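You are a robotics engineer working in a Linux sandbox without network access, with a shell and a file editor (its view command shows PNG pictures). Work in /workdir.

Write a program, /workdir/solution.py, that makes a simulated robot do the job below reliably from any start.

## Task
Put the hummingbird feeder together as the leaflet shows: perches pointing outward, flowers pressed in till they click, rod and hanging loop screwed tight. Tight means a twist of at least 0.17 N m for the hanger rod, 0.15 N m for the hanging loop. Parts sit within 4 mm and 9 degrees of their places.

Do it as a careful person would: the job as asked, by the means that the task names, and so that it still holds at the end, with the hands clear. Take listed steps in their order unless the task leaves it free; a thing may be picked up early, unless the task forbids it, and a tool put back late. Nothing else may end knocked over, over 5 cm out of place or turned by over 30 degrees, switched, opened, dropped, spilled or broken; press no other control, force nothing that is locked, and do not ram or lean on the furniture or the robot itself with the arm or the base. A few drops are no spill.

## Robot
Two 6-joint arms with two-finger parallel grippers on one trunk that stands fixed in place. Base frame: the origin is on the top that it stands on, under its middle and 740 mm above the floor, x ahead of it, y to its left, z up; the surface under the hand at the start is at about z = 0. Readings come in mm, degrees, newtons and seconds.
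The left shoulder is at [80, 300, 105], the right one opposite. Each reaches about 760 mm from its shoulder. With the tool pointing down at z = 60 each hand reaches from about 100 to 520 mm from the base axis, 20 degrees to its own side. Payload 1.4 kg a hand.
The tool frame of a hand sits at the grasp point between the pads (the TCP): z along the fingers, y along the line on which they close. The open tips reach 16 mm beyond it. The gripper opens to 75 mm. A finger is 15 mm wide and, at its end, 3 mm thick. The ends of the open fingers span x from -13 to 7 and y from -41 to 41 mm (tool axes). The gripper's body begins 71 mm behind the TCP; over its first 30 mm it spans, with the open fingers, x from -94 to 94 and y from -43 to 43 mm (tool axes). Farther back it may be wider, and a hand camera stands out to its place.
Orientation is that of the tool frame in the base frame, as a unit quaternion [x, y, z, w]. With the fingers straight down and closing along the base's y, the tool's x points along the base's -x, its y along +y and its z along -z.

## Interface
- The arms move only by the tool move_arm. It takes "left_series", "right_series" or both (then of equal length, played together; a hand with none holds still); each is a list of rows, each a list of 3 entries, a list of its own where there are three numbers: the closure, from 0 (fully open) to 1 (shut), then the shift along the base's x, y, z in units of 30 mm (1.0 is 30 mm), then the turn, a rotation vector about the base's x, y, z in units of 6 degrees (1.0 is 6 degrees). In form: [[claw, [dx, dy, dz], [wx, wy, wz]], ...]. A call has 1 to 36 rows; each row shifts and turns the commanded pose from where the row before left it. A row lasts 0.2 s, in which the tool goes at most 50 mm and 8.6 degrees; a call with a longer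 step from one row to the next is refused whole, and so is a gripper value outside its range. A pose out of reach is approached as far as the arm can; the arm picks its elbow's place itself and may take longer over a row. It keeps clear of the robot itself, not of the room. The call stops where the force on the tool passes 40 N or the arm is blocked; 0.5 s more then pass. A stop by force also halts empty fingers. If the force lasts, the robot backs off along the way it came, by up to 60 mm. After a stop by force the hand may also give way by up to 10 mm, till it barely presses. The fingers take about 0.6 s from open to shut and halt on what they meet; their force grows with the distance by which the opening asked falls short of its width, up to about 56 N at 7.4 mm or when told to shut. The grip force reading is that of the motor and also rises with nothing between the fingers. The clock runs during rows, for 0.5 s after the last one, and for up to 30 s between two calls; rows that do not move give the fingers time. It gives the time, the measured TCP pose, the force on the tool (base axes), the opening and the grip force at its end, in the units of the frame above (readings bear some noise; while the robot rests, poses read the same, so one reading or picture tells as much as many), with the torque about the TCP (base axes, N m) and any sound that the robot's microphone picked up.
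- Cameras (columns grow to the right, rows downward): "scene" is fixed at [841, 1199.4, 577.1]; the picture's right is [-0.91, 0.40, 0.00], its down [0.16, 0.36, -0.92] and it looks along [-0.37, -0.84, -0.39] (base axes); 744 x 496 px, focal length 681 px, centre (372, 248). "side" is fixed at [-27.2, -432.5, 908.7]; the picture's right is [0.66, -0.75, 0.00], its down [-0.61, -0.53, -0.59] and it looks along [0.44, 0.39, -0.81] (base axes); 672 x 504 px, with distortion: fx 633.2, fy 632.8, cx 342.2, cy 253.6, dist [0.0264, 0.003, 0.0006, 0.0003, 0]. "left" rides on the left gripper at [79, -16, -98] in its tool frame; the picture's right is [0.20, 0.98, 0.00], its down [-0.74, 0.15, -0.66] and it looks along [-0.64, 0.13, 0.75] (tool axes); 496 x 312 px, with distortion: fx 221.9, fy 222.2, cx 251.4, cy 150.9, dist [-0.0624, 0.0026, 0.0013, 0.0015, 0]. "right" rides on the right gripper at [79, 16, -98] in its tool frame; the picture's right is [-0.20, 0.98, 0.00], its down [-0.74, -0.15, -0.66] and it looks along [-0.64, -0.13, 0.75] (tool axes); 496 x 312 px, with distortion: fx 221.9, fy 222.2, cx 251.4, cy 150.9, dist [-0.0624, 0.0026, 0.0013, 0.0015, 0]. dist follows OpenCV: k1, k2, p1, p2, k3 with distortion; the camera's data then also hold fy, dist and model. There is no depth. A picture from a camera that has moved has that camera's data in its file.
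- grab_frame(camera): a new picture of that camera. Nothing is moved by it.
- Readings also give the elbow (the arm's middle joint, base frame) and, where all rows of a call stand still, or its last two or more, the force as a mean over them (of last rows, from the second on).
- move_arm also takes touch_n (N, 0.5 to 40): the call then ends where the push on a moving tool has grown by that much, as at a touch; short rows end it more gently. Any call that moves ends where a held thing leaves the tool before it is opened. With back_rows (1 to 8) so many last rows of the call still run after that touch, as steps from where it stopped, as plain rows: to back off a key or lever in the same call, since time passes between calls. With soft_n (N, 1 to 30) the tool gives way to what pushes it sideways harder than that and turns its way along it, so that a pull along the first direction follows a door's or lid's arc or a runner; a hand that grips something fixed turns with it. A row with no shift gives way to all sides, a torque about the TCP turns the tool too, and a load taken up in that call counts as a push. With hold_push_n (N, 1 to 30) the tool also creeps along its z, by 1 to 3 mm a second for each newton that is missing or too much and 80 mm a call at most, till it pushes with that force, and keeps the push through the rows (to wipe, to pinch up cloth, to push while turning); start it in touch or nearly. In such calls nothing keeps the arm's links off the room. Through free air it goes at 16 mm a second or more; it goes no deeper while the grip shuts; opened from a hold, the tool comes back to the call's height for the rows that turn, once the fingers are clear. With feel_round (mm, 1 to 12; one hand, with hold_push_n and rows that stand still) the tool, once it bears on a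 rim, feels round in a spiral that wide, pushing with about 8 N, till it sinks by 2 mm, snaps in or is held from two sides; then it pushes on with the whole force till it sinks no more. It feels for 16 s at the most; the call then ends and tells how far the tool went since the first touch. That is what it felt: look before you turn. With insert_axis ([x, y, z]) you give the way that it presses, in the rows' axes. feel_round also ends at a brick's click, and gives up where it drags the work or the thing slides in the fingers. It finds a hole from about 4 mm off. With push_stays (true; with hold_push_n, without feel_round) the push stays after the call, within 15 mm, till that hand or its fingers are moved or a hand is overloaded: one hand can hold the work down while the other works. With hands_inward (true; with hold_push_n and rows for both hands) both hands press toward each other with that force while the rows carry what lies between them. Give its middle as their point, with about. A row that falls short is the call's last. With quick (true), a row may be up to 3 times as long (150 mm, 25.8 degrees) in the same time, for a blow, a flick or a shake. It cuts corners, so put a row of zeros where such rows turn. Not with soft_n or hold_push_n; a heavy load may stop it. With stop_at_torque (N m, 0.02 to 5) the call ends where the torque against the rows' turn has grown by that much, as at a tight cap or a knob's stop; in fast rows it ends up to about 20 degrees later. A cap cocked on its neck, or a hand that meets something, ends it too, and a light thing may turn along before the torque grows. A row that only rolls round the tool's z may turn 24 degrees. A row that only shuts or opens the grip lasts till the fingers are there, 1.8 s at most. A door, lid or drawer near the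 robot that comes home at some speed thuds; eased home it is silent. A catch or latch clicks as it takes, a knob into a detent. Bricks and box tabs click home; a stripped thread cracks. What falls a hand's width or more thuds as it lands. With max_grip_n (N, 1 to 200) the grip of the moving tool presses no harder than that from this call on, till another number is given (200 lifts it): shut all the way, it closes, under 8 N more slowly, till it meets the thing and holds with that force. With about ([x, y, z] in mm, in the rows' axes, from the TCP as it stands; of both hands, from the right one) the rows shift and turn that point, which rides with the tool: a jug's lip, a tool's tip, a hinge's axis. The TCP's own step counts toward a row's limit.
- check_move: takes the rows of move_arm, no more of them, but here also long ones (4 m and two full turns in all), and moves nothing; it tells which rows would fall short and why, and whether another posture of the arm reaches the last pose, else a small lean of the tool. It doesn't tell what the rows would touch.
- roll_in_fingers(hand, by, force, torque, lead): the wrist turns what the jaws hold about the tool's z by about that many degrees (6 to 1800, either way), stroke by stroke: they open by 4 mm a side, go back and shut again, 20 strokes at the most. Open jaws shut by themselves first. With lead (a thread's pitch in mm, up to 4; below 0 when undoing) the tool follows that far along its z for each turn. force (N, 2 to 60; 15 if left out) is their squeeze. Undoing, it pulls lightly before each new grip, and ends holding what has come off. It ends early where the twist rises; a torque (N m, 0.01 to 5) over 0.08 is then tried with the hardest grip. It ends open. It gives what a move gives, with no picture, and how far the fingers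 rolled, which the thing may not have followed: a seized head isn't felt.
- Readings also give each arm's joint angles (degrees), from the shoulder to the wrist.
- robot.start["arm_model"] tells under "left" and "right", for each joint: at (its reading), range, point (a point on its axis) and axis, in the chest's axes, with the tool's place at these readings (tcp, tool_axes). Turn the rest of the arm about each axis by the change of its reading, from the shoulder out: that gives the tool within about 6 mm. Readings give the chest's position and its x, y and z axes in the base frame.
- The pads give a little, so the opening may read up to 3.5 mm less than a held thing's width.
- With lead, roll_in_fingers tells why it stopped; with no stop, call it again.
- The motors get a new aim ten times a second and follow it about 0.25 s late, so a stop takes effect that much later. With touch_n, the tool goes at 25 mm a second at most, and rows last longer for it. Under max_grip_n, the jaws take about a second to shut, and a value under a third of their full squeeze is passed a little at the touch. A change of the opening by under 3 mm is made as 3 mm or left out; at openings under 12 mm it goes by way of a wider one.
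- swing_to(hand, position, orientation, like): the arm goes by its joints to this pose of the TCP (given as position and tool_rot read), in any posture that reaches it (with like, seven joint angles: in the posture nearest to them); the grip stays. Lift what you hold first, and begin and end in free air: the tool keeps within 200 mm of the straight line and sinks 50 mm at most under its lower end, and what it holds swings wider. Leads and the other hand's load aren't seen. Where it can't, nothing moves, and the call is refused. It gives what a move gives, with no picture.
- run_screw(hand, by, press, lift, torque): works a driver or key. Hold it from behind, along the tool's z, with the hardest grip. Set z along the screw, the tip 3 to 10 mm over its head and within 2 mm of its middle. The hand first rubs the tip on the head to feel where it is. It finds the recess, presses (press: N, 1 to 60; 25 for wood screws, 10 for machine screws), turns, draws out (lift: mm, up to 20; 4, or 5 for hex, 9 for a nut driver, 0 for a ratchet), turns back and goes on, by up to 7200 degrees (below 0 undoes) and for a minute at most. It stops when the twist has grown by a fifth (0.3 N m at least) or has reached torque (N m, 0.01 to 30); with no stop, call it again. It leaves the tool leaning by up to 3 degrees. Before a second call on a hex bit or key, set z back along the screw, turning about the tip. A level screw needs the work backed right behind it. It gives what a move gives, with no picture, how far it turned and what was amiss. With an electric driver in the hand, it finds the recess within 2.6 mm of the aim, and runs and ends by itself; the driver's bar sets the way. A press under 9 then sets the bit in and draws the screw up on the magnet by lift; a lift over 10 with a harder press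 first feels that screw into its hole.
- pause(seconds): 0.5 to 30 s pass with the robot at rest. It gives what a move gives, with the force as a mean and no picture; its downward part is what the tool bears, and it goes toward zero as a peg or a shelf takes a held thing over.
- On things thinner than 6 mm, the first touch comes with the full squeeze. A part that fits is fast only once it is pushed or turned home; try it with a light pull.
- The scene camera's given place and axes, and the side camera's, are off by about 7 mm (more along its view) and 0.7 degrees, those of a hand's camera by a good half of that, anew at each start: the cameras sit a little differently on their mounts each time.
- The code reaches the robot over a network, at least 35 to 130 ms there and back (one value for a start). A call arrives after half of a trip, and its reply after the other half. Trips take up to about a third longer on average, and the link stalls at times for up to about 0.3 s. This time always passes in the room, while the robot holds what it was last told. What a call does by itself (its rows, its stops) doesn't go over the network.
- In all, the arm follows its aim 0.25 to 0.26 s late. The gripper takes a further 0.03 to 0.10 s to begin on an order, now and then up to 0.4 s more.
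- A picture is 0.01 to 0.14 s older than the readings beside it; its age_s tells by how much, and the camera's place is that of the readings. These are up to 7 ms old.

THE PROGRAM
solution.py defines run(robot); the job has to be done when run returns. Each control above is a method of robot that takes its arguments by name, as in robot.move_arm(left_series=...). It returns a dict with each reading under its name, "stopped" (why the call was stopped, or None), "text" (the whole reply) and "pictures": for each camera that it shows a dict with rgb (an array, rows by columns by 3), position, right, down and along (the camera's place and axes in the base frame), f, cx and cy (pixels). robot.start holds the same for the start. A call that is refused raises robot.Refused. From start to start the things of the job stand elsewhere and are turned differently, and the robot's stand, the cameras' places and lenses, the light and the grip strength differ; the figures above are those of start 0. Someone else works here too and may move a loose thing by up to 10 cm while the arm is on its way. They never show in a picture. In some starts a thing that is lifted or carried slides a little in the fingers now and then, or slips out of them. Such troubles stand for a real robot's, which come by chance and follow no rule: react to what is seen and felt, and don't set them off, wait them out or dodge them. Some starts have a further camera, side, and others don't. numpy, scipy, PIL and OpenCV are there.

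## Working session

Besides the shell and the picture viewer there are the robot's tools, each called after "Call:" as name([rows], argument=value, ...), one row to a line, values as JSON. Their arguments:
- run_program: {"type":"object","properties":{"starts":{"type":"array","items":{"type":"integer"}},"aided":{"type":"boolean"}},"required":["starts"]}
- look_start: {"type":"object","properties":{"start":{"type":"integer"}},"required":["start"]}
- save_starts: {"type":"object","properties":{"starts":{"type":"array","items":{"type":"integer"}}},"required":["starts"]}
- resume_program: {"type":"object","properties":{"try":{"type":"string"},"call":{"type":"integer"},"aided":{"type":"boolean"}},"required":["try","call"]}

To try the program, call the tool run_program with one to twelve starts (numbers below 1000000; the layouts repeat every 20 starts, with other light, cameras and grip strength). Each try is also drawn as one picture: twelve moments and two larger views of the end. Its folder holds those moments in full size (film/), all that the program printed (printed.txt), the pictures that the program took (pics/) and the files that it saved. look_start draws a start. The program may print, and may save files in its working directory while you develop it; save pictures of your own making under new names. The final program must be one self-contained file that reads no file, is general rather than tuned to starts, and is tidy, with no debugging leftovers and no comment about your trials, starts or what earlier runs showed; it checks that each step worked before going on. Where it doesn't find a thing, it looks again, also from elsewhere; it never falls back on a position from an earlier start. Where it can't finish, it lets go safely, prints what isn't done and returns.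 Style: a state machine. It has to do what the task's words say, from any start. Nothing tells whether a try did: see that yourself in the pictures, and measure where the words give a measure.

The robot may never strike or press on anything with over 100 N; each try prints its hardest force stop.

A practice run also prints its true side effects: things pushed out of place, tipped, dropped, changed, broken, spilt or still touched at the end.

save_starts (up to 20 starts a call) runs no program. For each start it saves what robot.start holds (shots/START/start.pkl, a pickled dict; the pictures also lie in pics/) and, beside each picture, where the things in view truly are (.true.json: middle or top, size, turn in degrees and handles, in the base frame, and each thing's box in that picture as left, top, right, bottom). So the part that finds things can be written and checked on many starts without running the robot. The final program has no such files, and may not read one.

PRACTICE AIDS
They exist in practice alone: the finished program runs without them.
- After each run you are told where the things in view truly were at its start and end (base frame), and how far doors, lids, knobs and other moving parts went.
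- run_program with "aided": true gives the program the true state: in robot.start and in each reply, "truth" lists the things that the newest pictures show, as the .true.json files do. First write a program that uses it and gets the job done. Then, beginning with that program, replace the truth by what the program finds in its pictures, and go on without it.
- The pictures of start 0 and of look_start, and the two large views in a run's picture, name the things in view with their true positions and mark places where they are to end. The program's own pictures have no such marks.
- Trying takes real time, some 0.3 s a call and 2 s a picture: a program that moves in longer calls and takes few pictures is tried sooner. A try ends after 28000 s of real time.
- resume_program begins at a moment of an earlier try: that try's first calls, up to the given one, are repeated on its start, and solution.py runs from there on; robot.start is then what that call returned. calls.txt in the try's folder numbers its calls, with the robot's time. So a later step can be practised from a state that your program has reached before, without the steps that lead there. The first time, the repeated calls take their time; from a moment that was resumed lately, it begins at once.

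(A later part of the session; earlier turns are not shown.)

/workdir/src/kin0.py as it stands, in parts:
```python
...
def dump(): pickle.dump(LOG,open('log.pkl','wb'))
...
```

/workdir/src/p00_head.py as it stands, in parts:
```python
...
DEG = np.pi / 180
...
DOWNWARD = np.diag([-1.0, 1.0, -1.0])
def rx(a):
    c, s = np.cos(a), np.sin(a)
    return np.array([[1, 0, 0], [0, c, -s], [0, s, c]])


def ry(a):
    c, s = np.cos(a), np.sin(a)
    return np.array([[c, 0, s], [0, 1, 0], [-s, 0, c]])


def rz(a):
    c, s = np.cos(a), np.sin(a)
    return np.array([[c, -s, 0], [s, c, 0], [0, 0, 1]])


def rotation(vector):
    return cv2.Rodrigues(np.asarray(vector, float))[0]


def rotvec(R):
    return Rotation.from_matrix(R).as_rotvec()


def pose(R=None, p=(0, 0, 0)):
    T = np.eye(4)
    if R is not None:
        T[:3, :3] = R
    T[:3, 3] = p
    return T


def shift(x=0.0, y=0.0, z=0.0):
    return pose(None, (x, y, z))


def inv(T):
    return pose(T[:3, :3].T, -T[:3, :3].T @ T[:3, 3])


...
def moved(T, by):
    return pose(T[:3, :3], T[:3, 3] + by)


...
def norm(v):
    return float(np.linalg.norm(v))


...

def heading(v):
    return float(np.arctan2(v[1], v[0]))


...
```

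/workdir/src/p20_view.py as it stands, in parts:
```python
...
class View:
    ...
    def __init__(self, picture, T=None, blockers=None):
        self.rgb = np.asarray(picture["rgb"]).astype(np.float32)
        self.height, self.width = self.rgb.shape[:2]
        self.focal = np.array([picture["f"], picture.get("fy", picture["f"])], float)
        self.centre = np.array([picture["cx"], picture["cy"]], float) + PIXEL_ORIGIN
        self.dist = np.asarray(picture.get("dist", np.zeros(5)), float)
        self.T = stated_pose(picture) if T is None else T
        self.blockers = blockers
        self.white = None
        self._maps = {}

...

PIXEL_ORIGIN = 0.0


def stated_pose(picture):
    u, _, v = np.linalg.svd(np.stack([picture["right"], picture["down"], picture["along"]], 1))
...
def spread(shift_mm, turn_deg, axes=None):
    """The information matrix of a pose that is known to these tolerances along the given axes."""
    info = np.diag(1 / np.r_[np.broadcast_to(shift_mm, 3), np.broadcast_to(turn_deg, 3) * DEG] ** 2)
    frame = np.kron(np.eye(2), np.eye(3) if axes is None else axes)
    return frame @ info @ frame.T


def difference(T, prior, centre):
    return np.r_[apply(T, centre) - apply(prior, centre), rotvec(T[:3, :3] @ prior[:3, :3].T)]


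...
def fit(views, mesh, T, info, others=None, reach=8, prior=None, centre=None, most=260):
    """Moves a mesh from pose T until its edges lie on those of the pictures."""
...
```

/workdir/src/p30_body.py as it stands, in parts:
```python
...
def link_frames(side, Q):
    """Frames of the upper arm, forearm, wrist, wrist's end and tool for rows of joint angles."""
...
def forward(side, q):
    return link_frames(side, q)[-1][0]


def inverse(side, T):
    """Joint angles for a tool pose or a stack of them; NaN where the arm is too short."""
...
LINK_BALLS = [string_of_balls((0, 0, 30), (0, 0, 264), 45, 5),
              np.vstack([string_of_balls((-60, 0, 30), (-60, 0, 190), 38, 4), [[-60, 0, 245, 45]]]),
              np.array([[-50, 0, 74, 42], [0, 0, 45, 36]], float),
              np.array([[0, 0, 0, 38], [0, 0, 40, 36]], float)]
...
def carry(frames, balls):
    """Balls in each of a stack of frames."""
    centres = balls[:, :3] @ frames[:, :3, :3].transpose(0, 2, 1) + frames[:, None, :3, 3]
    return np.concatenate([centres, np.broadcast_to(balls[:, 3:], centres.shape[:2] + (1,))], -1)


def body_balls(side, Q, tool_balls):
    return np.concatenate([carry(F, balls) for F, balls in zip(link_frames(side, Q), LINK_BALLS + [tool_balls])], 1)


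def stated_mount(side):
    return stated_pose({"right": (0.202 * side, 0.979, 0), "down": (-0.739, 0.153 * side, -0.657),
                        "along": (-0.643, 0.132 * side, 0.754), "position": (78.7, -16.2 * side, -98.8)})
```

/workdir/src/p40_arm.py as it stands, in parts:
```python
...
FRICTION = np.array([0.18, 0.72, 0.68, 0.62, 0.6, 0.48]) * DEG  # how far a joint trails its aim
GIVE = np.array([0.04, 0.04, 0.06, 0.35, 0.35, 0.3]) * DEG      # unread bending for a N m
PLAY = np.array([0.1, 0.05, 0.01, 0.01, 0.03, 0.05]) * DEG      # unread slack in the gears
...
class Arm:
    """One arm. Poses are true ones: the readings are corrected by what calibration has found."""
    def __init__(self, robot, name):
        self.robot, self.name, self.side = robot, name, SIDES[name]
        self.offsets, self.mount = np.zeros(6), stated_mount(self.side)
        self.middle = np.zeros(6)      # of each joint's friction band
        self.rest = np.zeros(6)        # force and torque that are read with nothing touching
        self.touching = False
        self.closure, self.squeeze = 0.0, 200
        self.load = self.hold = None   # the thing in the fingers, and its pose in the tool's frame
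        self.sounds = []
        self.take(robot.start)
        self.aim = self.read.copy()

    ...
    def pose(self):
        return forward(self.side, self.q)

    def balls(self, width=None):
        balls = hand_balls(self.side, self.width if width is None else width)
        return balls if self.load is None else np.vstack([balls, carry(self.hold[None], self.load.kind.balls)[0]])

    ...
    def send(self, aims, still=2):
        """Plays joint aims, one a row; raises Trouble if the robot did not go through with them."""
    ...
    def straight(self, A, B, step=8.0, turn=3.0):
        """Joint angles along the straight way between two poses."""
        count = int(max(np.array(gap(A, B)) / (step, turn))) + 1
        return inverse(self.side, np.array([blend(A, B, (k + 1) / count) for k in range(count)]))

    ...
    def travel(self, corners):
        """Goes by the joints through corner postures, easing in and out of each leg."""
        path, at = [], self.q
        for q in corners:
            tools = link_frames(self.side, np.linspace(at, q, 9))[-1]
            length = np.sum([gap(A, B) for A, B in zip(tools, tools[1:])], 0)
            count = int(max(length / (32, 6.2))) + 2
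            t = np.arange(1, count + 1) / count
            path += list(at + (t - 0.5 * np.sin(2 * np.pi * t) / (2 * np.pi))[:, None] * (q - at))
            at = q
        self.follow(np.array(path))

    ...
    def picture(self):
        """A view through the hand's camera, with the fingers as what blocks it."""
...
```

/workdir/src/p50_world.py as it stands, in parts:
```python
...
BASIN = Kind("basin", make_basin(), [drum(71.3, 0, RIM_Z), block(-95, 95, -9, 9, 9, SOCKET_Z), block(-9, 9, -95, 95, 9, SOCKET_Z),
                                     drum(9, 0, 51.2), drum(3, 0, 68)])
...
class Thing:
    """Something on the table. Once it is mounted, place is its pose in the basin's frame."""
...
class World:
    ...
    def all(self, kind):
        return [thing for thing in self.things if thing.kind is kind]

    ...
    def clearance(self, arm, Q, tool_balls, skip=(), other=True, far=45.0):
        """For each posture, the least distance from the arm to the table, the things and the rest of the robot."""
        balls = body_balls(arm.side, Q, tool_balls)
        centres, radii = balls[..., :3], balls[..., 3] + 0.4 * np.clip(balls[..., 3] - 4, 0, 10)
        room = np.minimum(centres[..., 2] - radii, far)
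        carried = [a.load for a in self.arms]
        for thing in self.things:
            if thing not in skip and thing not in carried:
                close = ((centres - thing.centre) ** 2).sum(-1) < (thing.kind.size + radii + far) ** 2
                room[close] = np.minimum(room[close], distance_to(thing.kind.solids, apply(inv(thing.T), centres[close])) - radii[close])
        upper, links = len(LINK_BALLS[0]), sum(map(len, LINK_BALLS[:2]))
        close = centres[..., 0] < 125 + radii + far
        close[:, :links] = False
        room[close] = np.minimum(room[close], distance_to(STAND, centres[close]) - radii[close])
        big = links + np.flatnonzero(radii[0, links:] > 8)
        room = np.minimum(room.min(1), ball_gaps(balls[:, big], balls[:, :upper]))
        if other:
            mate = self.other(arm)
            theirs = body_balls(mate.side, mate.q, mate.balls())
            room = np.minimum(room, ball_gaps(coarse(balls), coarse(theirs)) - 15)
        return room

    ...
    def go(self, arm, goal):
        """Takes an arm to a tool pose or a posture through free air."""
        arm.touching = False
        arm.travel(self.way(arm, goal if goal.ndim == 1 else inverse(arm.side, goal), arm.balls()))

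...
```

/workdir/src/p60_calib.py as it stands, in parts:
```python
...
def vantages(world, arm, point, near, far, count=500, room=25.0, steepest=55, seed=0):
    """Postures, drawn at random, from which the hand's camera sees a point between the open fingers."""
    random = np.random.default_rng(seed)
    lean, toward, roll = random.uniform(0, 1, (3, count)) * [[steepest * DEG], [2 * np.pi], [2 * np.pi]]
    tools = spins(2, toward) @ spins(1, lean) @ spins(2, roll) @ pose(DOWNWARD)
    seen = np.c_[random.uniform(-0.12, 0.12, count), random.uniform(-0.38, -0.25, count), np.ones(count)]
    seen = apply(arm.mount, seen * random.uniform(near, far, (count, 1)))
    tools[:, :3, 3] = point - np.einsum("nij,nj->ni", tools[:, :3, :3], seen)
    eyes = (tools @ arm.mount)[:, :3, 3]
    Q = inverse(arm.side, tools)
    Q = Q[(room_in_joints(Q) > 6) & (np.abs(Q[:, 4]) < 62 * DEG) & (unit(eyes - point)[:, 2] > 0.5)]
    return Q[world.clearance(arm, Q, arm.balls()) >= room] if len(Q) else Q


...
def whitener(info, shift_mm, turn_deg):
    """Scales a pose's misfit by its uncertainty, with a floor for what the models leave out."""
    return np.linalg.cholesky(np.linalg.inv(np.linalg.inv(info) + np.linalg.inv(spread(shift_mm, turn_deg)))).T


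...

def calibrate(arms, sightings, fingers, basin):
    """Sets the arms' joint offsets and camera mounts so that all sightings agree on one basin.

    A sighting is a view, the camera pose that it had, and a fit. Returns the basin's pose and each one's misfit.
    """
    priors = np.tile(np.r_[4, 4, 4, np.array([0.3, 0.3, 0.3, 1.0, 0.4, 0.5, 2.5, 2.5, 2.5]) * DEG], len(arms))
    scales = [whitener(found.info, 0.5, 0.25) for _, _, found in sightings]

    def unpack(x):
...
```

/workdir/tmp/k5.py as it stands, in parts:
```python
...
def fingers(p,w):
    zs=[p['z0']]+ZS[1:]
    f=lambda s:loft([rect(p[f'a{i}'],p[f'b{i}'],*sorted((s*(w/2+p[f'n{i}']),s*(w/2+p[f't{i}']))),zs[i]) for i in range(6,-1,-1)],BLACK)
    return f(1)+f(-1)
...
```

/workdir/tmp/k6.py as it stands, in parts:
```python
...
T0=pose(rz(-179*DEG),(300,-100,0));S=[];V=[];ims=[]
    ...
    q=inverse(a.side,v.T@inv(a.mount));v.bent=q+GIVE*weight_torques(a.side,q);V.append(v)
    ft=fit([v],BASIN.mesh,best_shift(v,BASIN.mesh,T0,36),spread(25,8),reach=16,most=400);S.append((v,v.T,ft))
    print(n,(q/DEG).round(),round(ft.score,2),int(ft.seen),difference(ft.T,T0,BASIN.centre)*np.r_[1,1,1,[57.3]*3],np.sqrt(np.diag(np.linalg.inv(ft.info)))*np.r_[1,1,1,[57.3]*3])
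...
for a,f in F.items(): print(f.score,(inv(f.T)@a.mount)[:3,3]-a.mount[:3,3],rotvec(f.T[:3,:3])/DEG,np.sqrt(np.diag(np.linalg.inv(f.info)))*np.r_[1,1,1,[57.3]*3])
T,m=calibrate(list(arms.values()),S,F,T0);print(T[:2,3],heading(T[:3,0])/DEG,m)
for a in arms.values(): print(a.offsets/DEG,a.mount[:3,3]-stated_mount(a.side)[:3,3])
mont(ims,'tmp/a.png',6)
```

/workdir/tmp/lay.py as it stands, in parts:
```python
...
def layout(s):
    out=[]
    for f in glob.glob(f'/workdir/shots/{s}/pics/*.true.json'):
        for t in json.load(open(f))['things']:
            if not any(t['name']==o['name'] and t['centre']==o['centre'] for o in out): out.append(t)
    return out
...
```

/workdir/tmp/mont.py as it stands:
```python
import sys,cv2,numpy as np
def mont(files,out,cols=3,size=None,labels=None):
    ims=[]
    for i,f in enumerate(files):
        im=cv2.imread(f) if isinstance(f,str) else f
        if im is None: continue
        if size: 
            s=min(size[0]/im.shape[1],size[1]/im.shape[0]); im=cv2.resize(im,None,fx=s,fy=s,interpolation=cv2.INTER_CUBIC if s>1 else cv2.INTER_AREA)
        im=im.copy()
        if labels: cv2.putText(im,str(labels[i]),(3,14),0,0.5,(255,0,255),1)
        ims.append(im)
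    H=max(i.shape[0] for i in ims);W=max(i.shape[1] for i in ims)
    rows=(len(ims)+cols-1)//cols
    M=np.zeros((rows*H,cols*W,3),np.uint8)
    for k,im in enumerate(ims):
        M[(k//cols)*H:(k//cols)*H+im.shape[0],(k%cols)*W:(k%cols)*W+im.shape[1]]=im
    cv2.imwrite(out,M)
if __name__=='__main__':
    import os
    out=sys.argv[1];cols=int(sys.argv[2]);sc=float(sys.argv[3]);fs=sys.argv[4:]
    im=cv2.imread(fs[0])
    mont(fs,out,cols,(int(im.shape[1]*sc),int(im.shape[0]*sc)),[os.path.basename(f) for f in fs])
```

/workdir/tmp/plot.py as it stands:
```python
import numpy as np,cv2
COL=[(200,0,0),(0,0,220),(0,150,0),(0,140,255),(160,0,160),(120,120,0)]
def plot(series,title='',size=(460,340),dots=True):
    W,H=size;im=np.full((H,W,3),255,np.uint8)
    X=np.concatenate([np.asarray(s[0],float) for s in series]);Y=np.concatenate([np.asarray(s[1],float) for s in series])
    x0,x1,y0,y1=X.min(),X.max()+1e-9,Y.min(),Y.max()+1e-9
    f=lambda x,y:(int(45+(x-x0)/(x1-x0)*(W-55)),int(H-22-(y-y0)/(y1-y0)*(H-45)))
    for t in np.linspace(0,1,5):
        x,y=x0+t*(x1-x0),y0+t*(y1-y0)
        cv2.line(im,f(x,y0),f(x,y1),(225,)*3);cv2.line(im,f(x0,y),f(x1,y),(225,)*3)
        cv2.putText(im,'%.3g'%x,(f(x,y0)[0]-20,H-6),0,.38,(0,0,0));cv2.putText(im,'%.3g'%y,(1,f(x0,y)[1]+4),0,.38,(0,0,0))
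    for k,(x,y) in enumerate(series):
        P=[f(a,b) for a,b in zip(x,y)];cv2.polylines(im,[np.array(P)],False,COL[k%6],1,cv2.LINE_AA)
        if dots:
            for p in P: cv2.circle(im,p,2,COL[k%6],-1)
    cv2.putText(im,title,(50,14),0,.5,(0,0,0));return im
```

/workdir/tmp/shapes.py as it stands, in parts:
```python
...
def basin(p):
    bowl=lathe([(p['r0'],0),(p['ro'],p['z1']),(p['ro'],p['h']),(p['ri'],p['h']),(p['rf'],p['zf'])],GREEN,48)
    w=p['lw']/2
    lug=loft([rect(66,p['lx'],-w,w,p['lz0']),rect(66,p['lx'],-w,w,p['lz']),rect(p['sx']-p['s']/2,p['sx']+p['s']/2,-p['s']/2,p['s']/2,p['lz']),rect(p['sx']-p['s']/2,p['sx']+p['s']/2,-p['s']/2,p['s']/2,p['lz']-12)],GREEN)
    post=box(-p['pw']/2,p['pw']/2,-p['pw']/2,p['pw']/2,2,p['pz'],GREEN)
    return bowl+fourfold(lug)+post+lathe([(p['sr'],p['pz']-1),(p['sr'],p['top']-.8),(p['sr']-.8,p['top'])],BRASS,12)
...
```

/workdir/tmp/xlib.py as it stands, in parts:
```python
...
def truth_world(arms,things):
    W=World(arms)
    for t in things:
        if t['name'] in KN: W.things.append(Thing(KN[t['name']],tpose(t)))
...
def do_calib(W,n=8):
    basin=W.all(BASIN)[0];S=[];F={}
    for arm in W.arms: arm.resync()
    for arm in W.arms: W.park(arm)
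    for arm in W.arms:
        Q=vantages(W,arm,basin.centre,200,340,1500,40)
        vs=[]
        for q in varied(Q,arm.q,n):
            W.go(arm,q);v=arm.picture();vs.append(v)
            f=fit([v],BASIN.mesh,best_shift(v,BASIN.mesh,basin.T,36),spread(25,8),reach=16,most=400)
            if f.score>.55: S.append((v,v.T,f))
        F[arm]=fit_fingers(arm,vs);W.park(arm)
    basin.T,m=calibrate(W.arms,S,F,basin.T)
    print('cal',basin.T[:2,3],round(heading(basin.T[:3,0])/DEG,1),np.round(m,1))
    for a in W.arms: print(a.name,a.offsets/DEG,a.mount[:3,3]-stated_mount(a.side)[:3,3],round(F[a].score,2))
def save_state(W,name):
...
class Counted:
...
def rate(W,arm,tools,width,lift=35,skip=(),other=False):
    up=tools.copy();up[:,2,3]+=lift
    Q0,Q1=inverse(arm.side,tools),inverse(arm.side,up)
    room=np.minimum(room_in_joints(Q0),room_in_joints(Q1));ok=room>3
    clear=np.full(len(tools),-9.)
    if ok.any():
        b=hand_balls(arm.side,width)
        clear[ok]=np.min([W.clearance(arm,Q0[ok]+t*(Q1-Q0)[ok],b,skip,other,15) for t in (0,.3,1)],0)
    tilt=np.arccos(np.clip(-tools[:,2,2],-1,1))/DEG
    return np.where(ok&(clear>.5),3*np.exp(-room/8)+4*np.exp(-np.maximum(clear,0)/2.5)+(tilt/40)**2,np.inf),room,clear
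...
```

```bash
cd /workdir
python3 - <<'EOF'
import re
def sub(f,a,b,n=1):
    s=open(f).read();assert a in s,(f,a);open(f,'w').write(s.replace(a,b))
f='/workdir/src/p20_view.py'
sub(f,' + PIXEL_ORIGIN',' - 0.5');sub(f,'PIXEL_ORIGIN = 0.0\n\n\n','')
f='/workdir/src/p00_head.py'
sub(f,'''def heading(v):''','''def heading(v):''')
f='/workdir/src/p30_body.py'
s=open(f).read();a=s.index('def body_balls');b=s.index('def stated_mount');open(f,'w').write(s[:a]+s[b:])
f='/workdir/src/p40_arm.py'
sub(f,'[0.04, 0.04, 0.06, 0.35, 0.35, 0.3]','[0.04, 0.04, 0.05, 0.33, 0.7, 0.4]')
sub(f,'self.offsets, self.mount = np.zeros(6), stated_mount(self.side)','self.base, self.offsets, self.mount = np.eye(4), np.zeros(6), stated_mount(self.side)')
sub(f,'''        return forward(self.side, self.q)
''','''        return self.tools(self.q)[0]

    def tools(self, Q):
        return self.base @ link_frames(self.side, Q)[-1]

    def reach(self, tools):
        return inverse(self.side, inv(self.base) @ tools)

    def body(self, Q, tool_balls):
        """Balls that fill the whole arm, for each of some postures."""
        return np.concatenate([carry(self.base @ F, balls) for F, balls in zip(link_frames(self.side, Q), LINK_BALLS + [tool_balls])], 1)
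''')
sub(f,'return inverse(self.side, np.array([blend','return self.reach(np.array([blend')
sub(f,'tools = link_frames(self.side, np.linspace(at, q, 9))[-1]','tools = self.tools(np.linspace(at, q, 9))')
f='/workdir/src/p50_world.py'
sub(f,'body_balls(arm.side, Q, tool_balls)','arm.body(Q, tool_balls)');sub(f,'body_balls(mate.side, mate.q, mate.balls())','mate.body(mate.q, mate.balls())')
sub(f,'inverse(arm.side, goal)','arm.reach(goal)')
f='/workdir/src/p60_calib.py'
sub(f,'Q = inverse(arm.side, tools)','Q = arm.reach(tools)')
s=open(f).read();a=s.index('def calibrate');s=s[:a]+'''class Sighting:
    """A level-standing thing as fitted in one view, in the frame of that view's camera."""

    def __init__(self, view, thing, found):
        self.arm, self.bent, self.thing = view.arm, view.bent, thing
        self.T = inv(view.T) @ found.T
        self.scale = whitener(found.info, 0.4, 0.12) @ np.kron(np.eye(2), view.T[:3, :3])


CALIBRATION_SPREAD = np.r_[4, 4, 4, np.array([0.3, 0.3, 0.3, 0.7, 0.5, 0.5, 2.5, 2.5, 2.5, 0.3, 0.6]) * DEG, 4, 4, 4]


def arm_model(side, x):
    """Base, joint offsets and camera mount for parameters in units of their usual spread."""
    mount_shift, mount_turn, offsets, lean, tcp_shift = np.split(x * CALIBRATION_SPREAD, [3, 6, 12, 14])
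    R, q = rx(lean[0]) @ ry(lean[1] - 0.8 * DEG), np.array([0, 25, 76, 79, 0, 0]) * DEG
    base = pose(R, forward(side, q)[:3, 3] + tcp_shift - R @ forward(side, q + offsets)[:3, 3])
    return base, offsets, shift(*mount_shift) @ stated_mount(side) @ pose(rotation(mount_turn))


def calibrate(arms, sightings, fingers):
    """Sets the arms' models and the things' poses so that all sightings agree. Returns each one's misfit."""
    things = list(dict.fromkeys(s.thing for s in sightings))
    size = len(CALIBRATION_SPREAD)
    order = [k for arm in arms for k, s in enumerate(sightings) if s.arm is arm]

    def placed(x):
        return {thing: pose(rz(turn * DEG + heading(thing.T[:3, 0])), (thing.T[0, 3] + dx, thing.T[1, 3] + dy, 0))
                for thing, (dx, dy, turn) in zip(things, x[size * len(arms):].reshape(-1, 3))}

    def misfits(x):
        poses, seen, own = placed(x), [], []
        for arm, values in zip(arms, np.split(x[:size * len(arms)], len(arms))):
            base, offsets, mount = arm_model(arm.side, values)
            mine = [s for s in sightings if s.arm is arm]
            cameras = base @ link_frames(arm.side, np.array([s.bent for s in mine]) + offsets)[-1] @ mount
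            expected, found = np.linalg.inv(cameras) @ [poses[s.thing] for s in mine], np.array([s.T for s in mine])
            shifts = [((a - b) @ np.r_[s.thing.kind.centre, 1])[:3] for a, b, s in zip(expected, found, mine)]
            turns = rotvec(expected[:, :3, :3] @ found[:, :3, :3].transpose(0, 2, 1))
            seen += [s.scale @ miss for s, miss in zip(mine, np.c_[shifts, turns])]
            stated = stated_mount(arm.side)
            own.append(whitener(fingers[arm].info, 0.4, 0.25) @ difference(stated @ inv(mount), fingers[arm].T, stated[:3, 3]))
        return np.array(seen + own)

    x = np.zeros(size * len(arms) + 3 * len(things))
    weights = np.r_[np.ones(size * len(arms)), np.full(3 * len(things), 0.02)]
    for tolerance in (30, 2.5):
        x = least_squares(lambda x: np.r_[misfits(x).ravel(), x * weights], x, loss="cauchy", f_scale=tolerance, ftol=1e-4, max_nfev=25).x
    result = np.linalg.norm(misfits(x), axis=1)[np.argsort(order)]
    for thing, T in placed(x).items():
        thing.T = T
    for arm, values in zip(arms, np.split(x[:size * len(arms)], len(arms))):
        arm.base, arm.offsets, arm.mount = arm_model(arm.side, values)
    return result


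'''
open(f,'w').write(s)
f='/workdir/tmp/xlib.py'
sub(f,'S.append((v,v.T,f))','S.append(Sighting(v,basin,f))');sub(f,'basin.T,m=calibrate(W.arms,S,F,basin.T)','m=calibrate(W.arms,S,F)')
sub(f,'a.offsets/DEG,','a.offsets/DEG,a.base[:3,3],rotvec(a.base[:3,:3])/DEG,')
sub(f,'inverse(arm.side,tools),inverse(arm.side,up)','arm.reach(tools),arm.reach(up)')
f='/workdir/tmp/k6.py'
sub(f,'S.append((v,v.T,ft))','S.append(Sighting(v,B,ft))');sub(f,'S=[];','B=Thing(BASIN,T0);S=[];')
sub(f,'T,m=calibrate(list(arms.values()),S,F,T0);','t=time.time();m=calibrate(list(arms.values()),S,F);T=B.T;print(time.time()-t);')
sub(f,'a.offsets/DEG,','a.offsets/DEG,a.base[:3,3],rotvec(a.base[:3,:3])/DEG,')
EOF
python3 tmp/k6.py | tail -7
cat > solution.py <<'EOF'
import sys;sys.path.insert(0,'/workdir/tmp')
from xlib import *
def run(robot):
    robot=Counted(robot)
    arms=[Arm(robot,'left'),Arm(robot,'right')];W=truth_world(arms,layout(6))
    do_calib(W);print('calls',robot.n);save_state(W,'cal6')
    R=arms[1];B=W.all(BASIN)[0];LOG=[]
    def look(tag):
        v=R.picture();f=fit([v],BASIN.mesh,B.T,spread(5,1),reach=4,most=400)
        T=B.T@inv(f.T)@R.pose;LOG.append((tag,R.aim.copy(),R.read.copy(),np.array(R.reply['right_joint angles']),R.reach(T),T,R.pose));return T
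    rng=np.random.default_rng(0)
    T=pose(rz(.6)@ry(-10*DEG)@DOWNWARD,[270,-130,100]);W.go(R,T)
    q=R.reach(T);down=R.reach(moved(T,[0,0,-10]))-q;print(down/DEG)
    sg=np.where(np.abs(down)>1e-5,np.sign(down),1)
    base=q-(R.q-R.read)+sg*FRICTION
    for name,back,rows in (('fast',2.6,1),('mid',2.6,3),('slow',2.6,8),('long',4,6)):
        for k in range(8):
            d=rng.normal(0,.12,6)*DEG;end=base+d;b=end-sg*back*DEG*np.array([.45,1,1,1,1,1])
            R.send(np.vstack([b,b,np.linspace(b,end,rows+1)[1:]]),2);look(name)
    pickle.dump(LOG,open('l.pkl','wb'))
EOF
```

```text
right [ 61. -52. 153.  34. -16. -68.] 0.78 423 [ 4.21  3.63  1.2  -0.15 -0.55  0.67] [0.11 0.18 0.15 0.08 0.07 0.11]
0.9292237442922375 [ 3.16 -2.43 -1.16] [-0.13  0.37  0.2 ] [0.1  0.15 0.11 0.04 0.07 0.06]
0.9556962025316456 [ 0.27 -2.13 -3.61] [-0.01  0.25 -0.05] [0.08 0.14 0.1  0.03 0.06 0.06]
0.44704604148864746
[299.09 -99.55] -179.06101016414968 [ 6.91 13.82  2.1   2.8   3.    5.94  1.53  1.86  2.28  1.87  2.2   2.42  2.91  4.09  1.71  1.57]
[ 0.46  0.35  0.14 -1.08 -2.09 -1.84] [-0.77  4.44 -4.39] [ 0.24 -1.48 -0.  ] [ 3.15 -2.35 -1.07]
[-0.37  0.99  0.25 -0.41  1.2   1.67] [ 2.26 -1.87 -2.82] [-0.05 -1.71  0.  ] [ 0.2  -1.91 -3.91]
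```

Call:
run_program(starts=[6], aided=true)

```text
start 6: the program ran to its end; ended at 214 s after 106 calls; force stops 0; side effects: none; picture: runs/011_start6/film.png
truly, at the start (base frame, mm): feeder basin middle [300.0, -100.0, 34.0], turned -179.0 degrees; feeder cover middle [298.0, -327.0, 10.0], turned 166.0 degrees; bird perch middle [161.0, 143.0, 6.0], turned -176.0 degrees; bird perch middle [290.0, 375.0, 6.0], turned 138.0 degrees; bird perch middle [488.0, 157.0, 6.0], turned 40.0 degrees; bird perch middle [286.0, 261.0, 6.0], turned 100.0 degrees; ant moat middle [502.0, -250.0, 10.0], turned 60.0 degrees; feeding flower middle [485.0, 4.0, 11.0], turned 46.0 degrees; feeding flower middle [401.0, 48.0, 11.0], turned -66.0 degrees; feeding flower middle [497.0, 304.0, 11.0], turned -63.0 degrees; feeding flower middle [310.0, 87.0, 11.0], turned -53.0 degrees; hanger rod middle [470.0, -310.0, 66.0], turned -90.0 degrees; hanging loop middle [546.0, -397.0, 8.0], turned -120.0 degrees; leaflet middle [658.0, 2.0, 133.0], turned -89.0 degrees
truly, at the end (base frame, mm): feeder basin middle [300.0, -100.0, 34.0], turned -179.0 degrees; feeder cover middle [298.0, -327.0, 10.0], turned 166.0 degrees; bird perch middle [161.0, 143.0, 6.0], turned -176.0 degrees; bird perch middle [290.0, 375.0, 6.0], turned 138.0 degrees; bird perch middle [488.0, 157.0, 6.0], turned 40.0 degrees; bird perch middle [286.0, 261.0, 6.0], turned 100.0 degrees; ant moat middle [502.0, -250.0, 10.0], turned 60.0 degrees; feeding flower middle [485.0, 4.0, 11.0], turned 46.0 degrees; feeding flower middle [401.0, 48.0, 11.0], turned -66.0 degrees; feeding flower middle [497.0, 304.0, 11.0], turned -63.0 degrees; feeding flower middle [310.0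, 87.0, 11.0], turned -53.0 degrees; hanger rod middle [470.0, -310.0, 66.0], turned -90.0 degrees; hanging loop middle [546.0, -397.0, 8.0], turned -120.0 degrees; leaflet middle [658.0, 2.0, 133.0], turned -89.0 degrees
cal [298.92 -99.13] -179.1 [ 3.4 14.4  1.4  2.5  2.   2.4  1.7  1.1  2.7  1.2  1.3  1.3  1.7  4.   1.6  3. ]
left [ 0.38  0.68 -0.11 -0.85 -2.12 -1.87] [-0.65  4.46 -4.43] [ 0.02 -1.66 -0.  ] [ 2.86 -2.21 -0.97] 0.92
right [-0.32  1.05 -0.24  0.02  1.28  1.86] [ 2.56 -2.59 -4.86] [-0.12 -1.83  0.  ] [ 0.2  -2.08 -3.4 ] 0.96
calls 41
[ 0.04  0.24  2.04 -2.28 -0.01  0.04]
```

```bash
cd /workdir; python3 - <<'EOF'
import sys;sys.path.insert(0,'/workdir/tmp')
from dev import *
L=pickle.load(open('/workdir/runs/011_start6/l.pkl','rb'))
np.set_printoptions(precision=3)
for n in ('fast','mid','slow','long'):
    M=[l for l in L if l[0]==n];A=np.array([l[1] for l in M])/DEG;R=np.array([l[2] for l in M])/DEG
    J=np.array([[j[0],j[1],j[3],j[4],j[5]-90,j[6]] for j in [l[3] for l in M]]);J[:,4]*=np.sign((J[:,4]*R[:,4]).sum()) if abs(R[:,4]).mean()>1 else -1;J[:,4]=[90-l[3][5] for l in M]
    V=np.array([l[4] for l in M])/DEG
    print(n,'lag',(A-R).mean(0),'sd read',(A-R).std(0),'sd joints',(A-J).std(0),'sd vis',(A-V).std(0))
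    P=np.array([l[5][:3,3]-forward(-1,l[1])[:3,3] for l in M]);Pr=np.array([l[5][:3,3]-forward(-1,l[2])[:3,3] for l in M]);Pj=np.array([l[5][:3,3]-forward(-1,j*DEG)[:3,3] for l,j in zip(M,J)])
    print('   vis-aim',P.mean(0),P.std(0),'vis-read',Pr.std(0),'vis-joints',Pj.std(0),'vis-pose',np.mean([l[5][:3,3]-l[6][:3,3] for l in M],0))
EOF
```

```text
fast lag [ 0.26   0.86   0.393 -0.496 -0.403  0.621] sd read [0.153 0.164 0.172 0.228 0.074 0.181] sd joints [0.145 0.168 0.172 0.221 0.082 0.197] sd vis [0.16  0.203 0.179 0.23  0.081 0.186]
   vis-aim [-3.399 -0.895  4.079] [0.378 0.838 0.911] vis-read [0.147 0.08  0.288] vis-joints [0.151 0.148 0.415] vis-pose [-0.58  -0.283 -0.052]
mid lag [ 0.24   0.676  0.676 -0.686 -0.487  0.548] sd read [0.085 0.193 0.185 0.155 0.129 0.177] sd joints [0.101 0.157 0.133 0.134 0.109 0.18 ] sd vis [0.077 0.114 0.102 0.145 0.124 0.162]
   vis-aim [-3.056 -0.127  4.495] [0.703 0.524 0.315] vis-read [0.108 0.086 0.201] vis-joints [0.218 0.196 0.215] vis-pose [-0.45  -0.094 -0.057]
slow lag [ 0.197  0.761  0.464 -0.506 -0.421  0.541] sd read [0.106 0.131 0.101 0.075 0.147 0.189] sd joints [0.116 0.15  0.122 0.075 0.123 0.166] sd vis [0.094 0.148 0.125 0.092 0.116 0.147]
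   vis-aim [-3.394 -0.284  3.962] [0.301 0.46  0.504] vis-read [0.146 0.106 0.143] vis-joints [0.137 0.211 0.19 ] vis-pose [-0.548 -0.177 -0.049]
long lag [ 0.268  0.751  0.345 -0.404 -0.522  0.495] sd read [0.138 0.157 0.165 0.137 0.068 0.139] sd joints [0.109 0.147 0.16  0.132 0.064 0.136] sd vis [0.142 0.16  0.175 0.154 0.082 0.175]
   vis-aim [-3.486 -0.456  3.412] [0.688 0.344 0.378] vis-read [0.101 0.095 0.071] vis-joints [0.183 0.095 0.142] vis-pose [-0.588 -0.205 -0.032]
```

```bash
cd /workdir; python3 - <<'EOF'
import sys;sys.path.insert(0,'/workdir/tmp')
from dev import *
from plot import plot
L=pickle.load(open('/workdir/runs/011_start6/l.pkl','rb'))
A=np.array([l[1] for l in L])/DEG;V=np.array([l[4] for l in L])/DEG;A-=A.mean(0);V-=V.mean(0)
ims=[]
for j in range(6):
    S=[]
    for k in range(4):
        a,v=A[8*k:8*k+8,j],V[8*k:8*k+8,j];o=np.argsort(a);S.append((a[o],v[o]))
    ims.append(plot(S,'joint %d'%j,(620,460)))
mont(ims,'/workdir/tmp/a.png',3)
EOF
```

```text
(no output)
```

View /workdir/tmp/a.png

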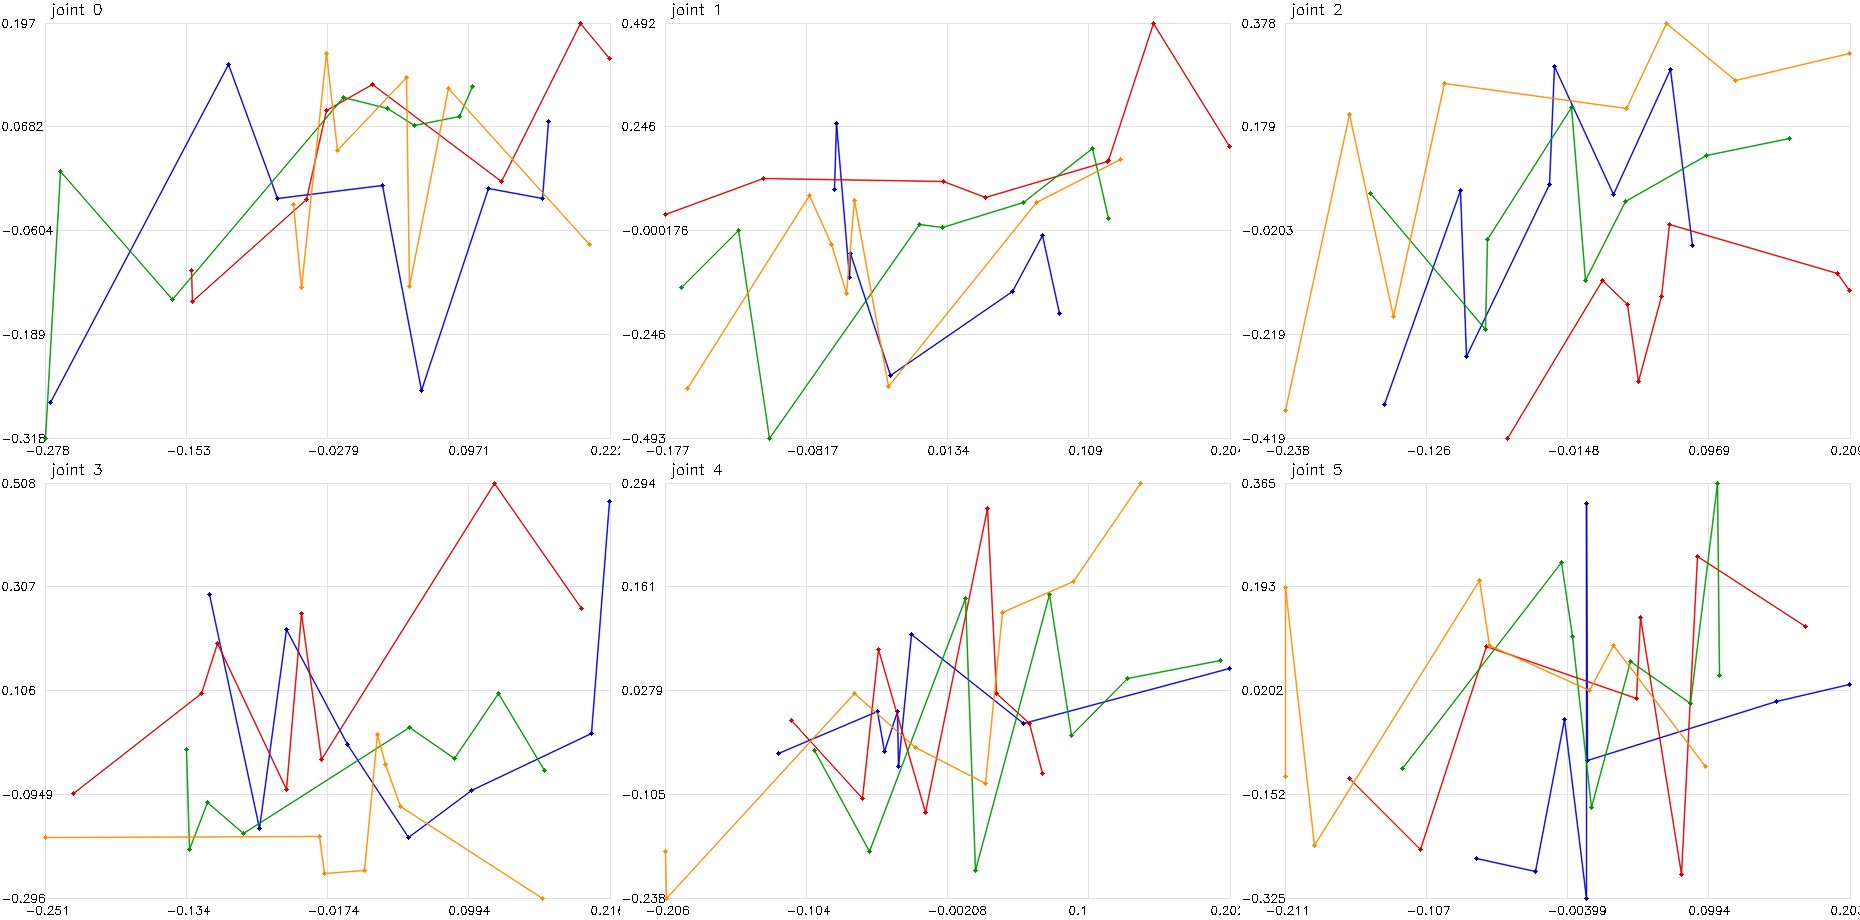

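```bash
cd /workdir; ls; ls src tmp runs; wc -l src/p*.py
```

```text
pics
runs
shots
solution.py
src
start0
tmp
runs:
002_start12
003_start0
004_start0
005_start0
006_start0
007_start0
008_start0
008_start10
008_start15
008_start35
008_start4
008_start6
009_start6
010_start6
011_start6

src:
__pycache__
e0.py
e1.py
e2.py
e3.py
e4.py
kin0.py
p00_head.py
p10_mesh.py
p15_parts.py
p20_view.py
p30_body.py
p40_arm.py
p50_world.py
p60_calib.py

tmp:
__pycache__
a.png
b.png
b1.py
b2.py
c.png
c1.py
c2.py
c3.py
c4.py
c5.py
crops.py
dev.py
k1.pkl
k1.py
k10.py
k11.py
k2.py
k3.py
k4.py
k5.py
k6.py
k7.pkl
k7.py
k8.py
k9.pkl
k9.py
lay.py
mont.py
plot.py
shapes.py
st_cal6.pkl
xlib.py
  112 src/p00_head.py
   98 src/p10_mesh.py
   45 src/p15_parts.py
  261 src/p20_view.py
  126 src/p30_body.py
  158 src/p40_arm.py
  147 src/p50_world.py
   96 src/p60_calib.py
 1043 total
```

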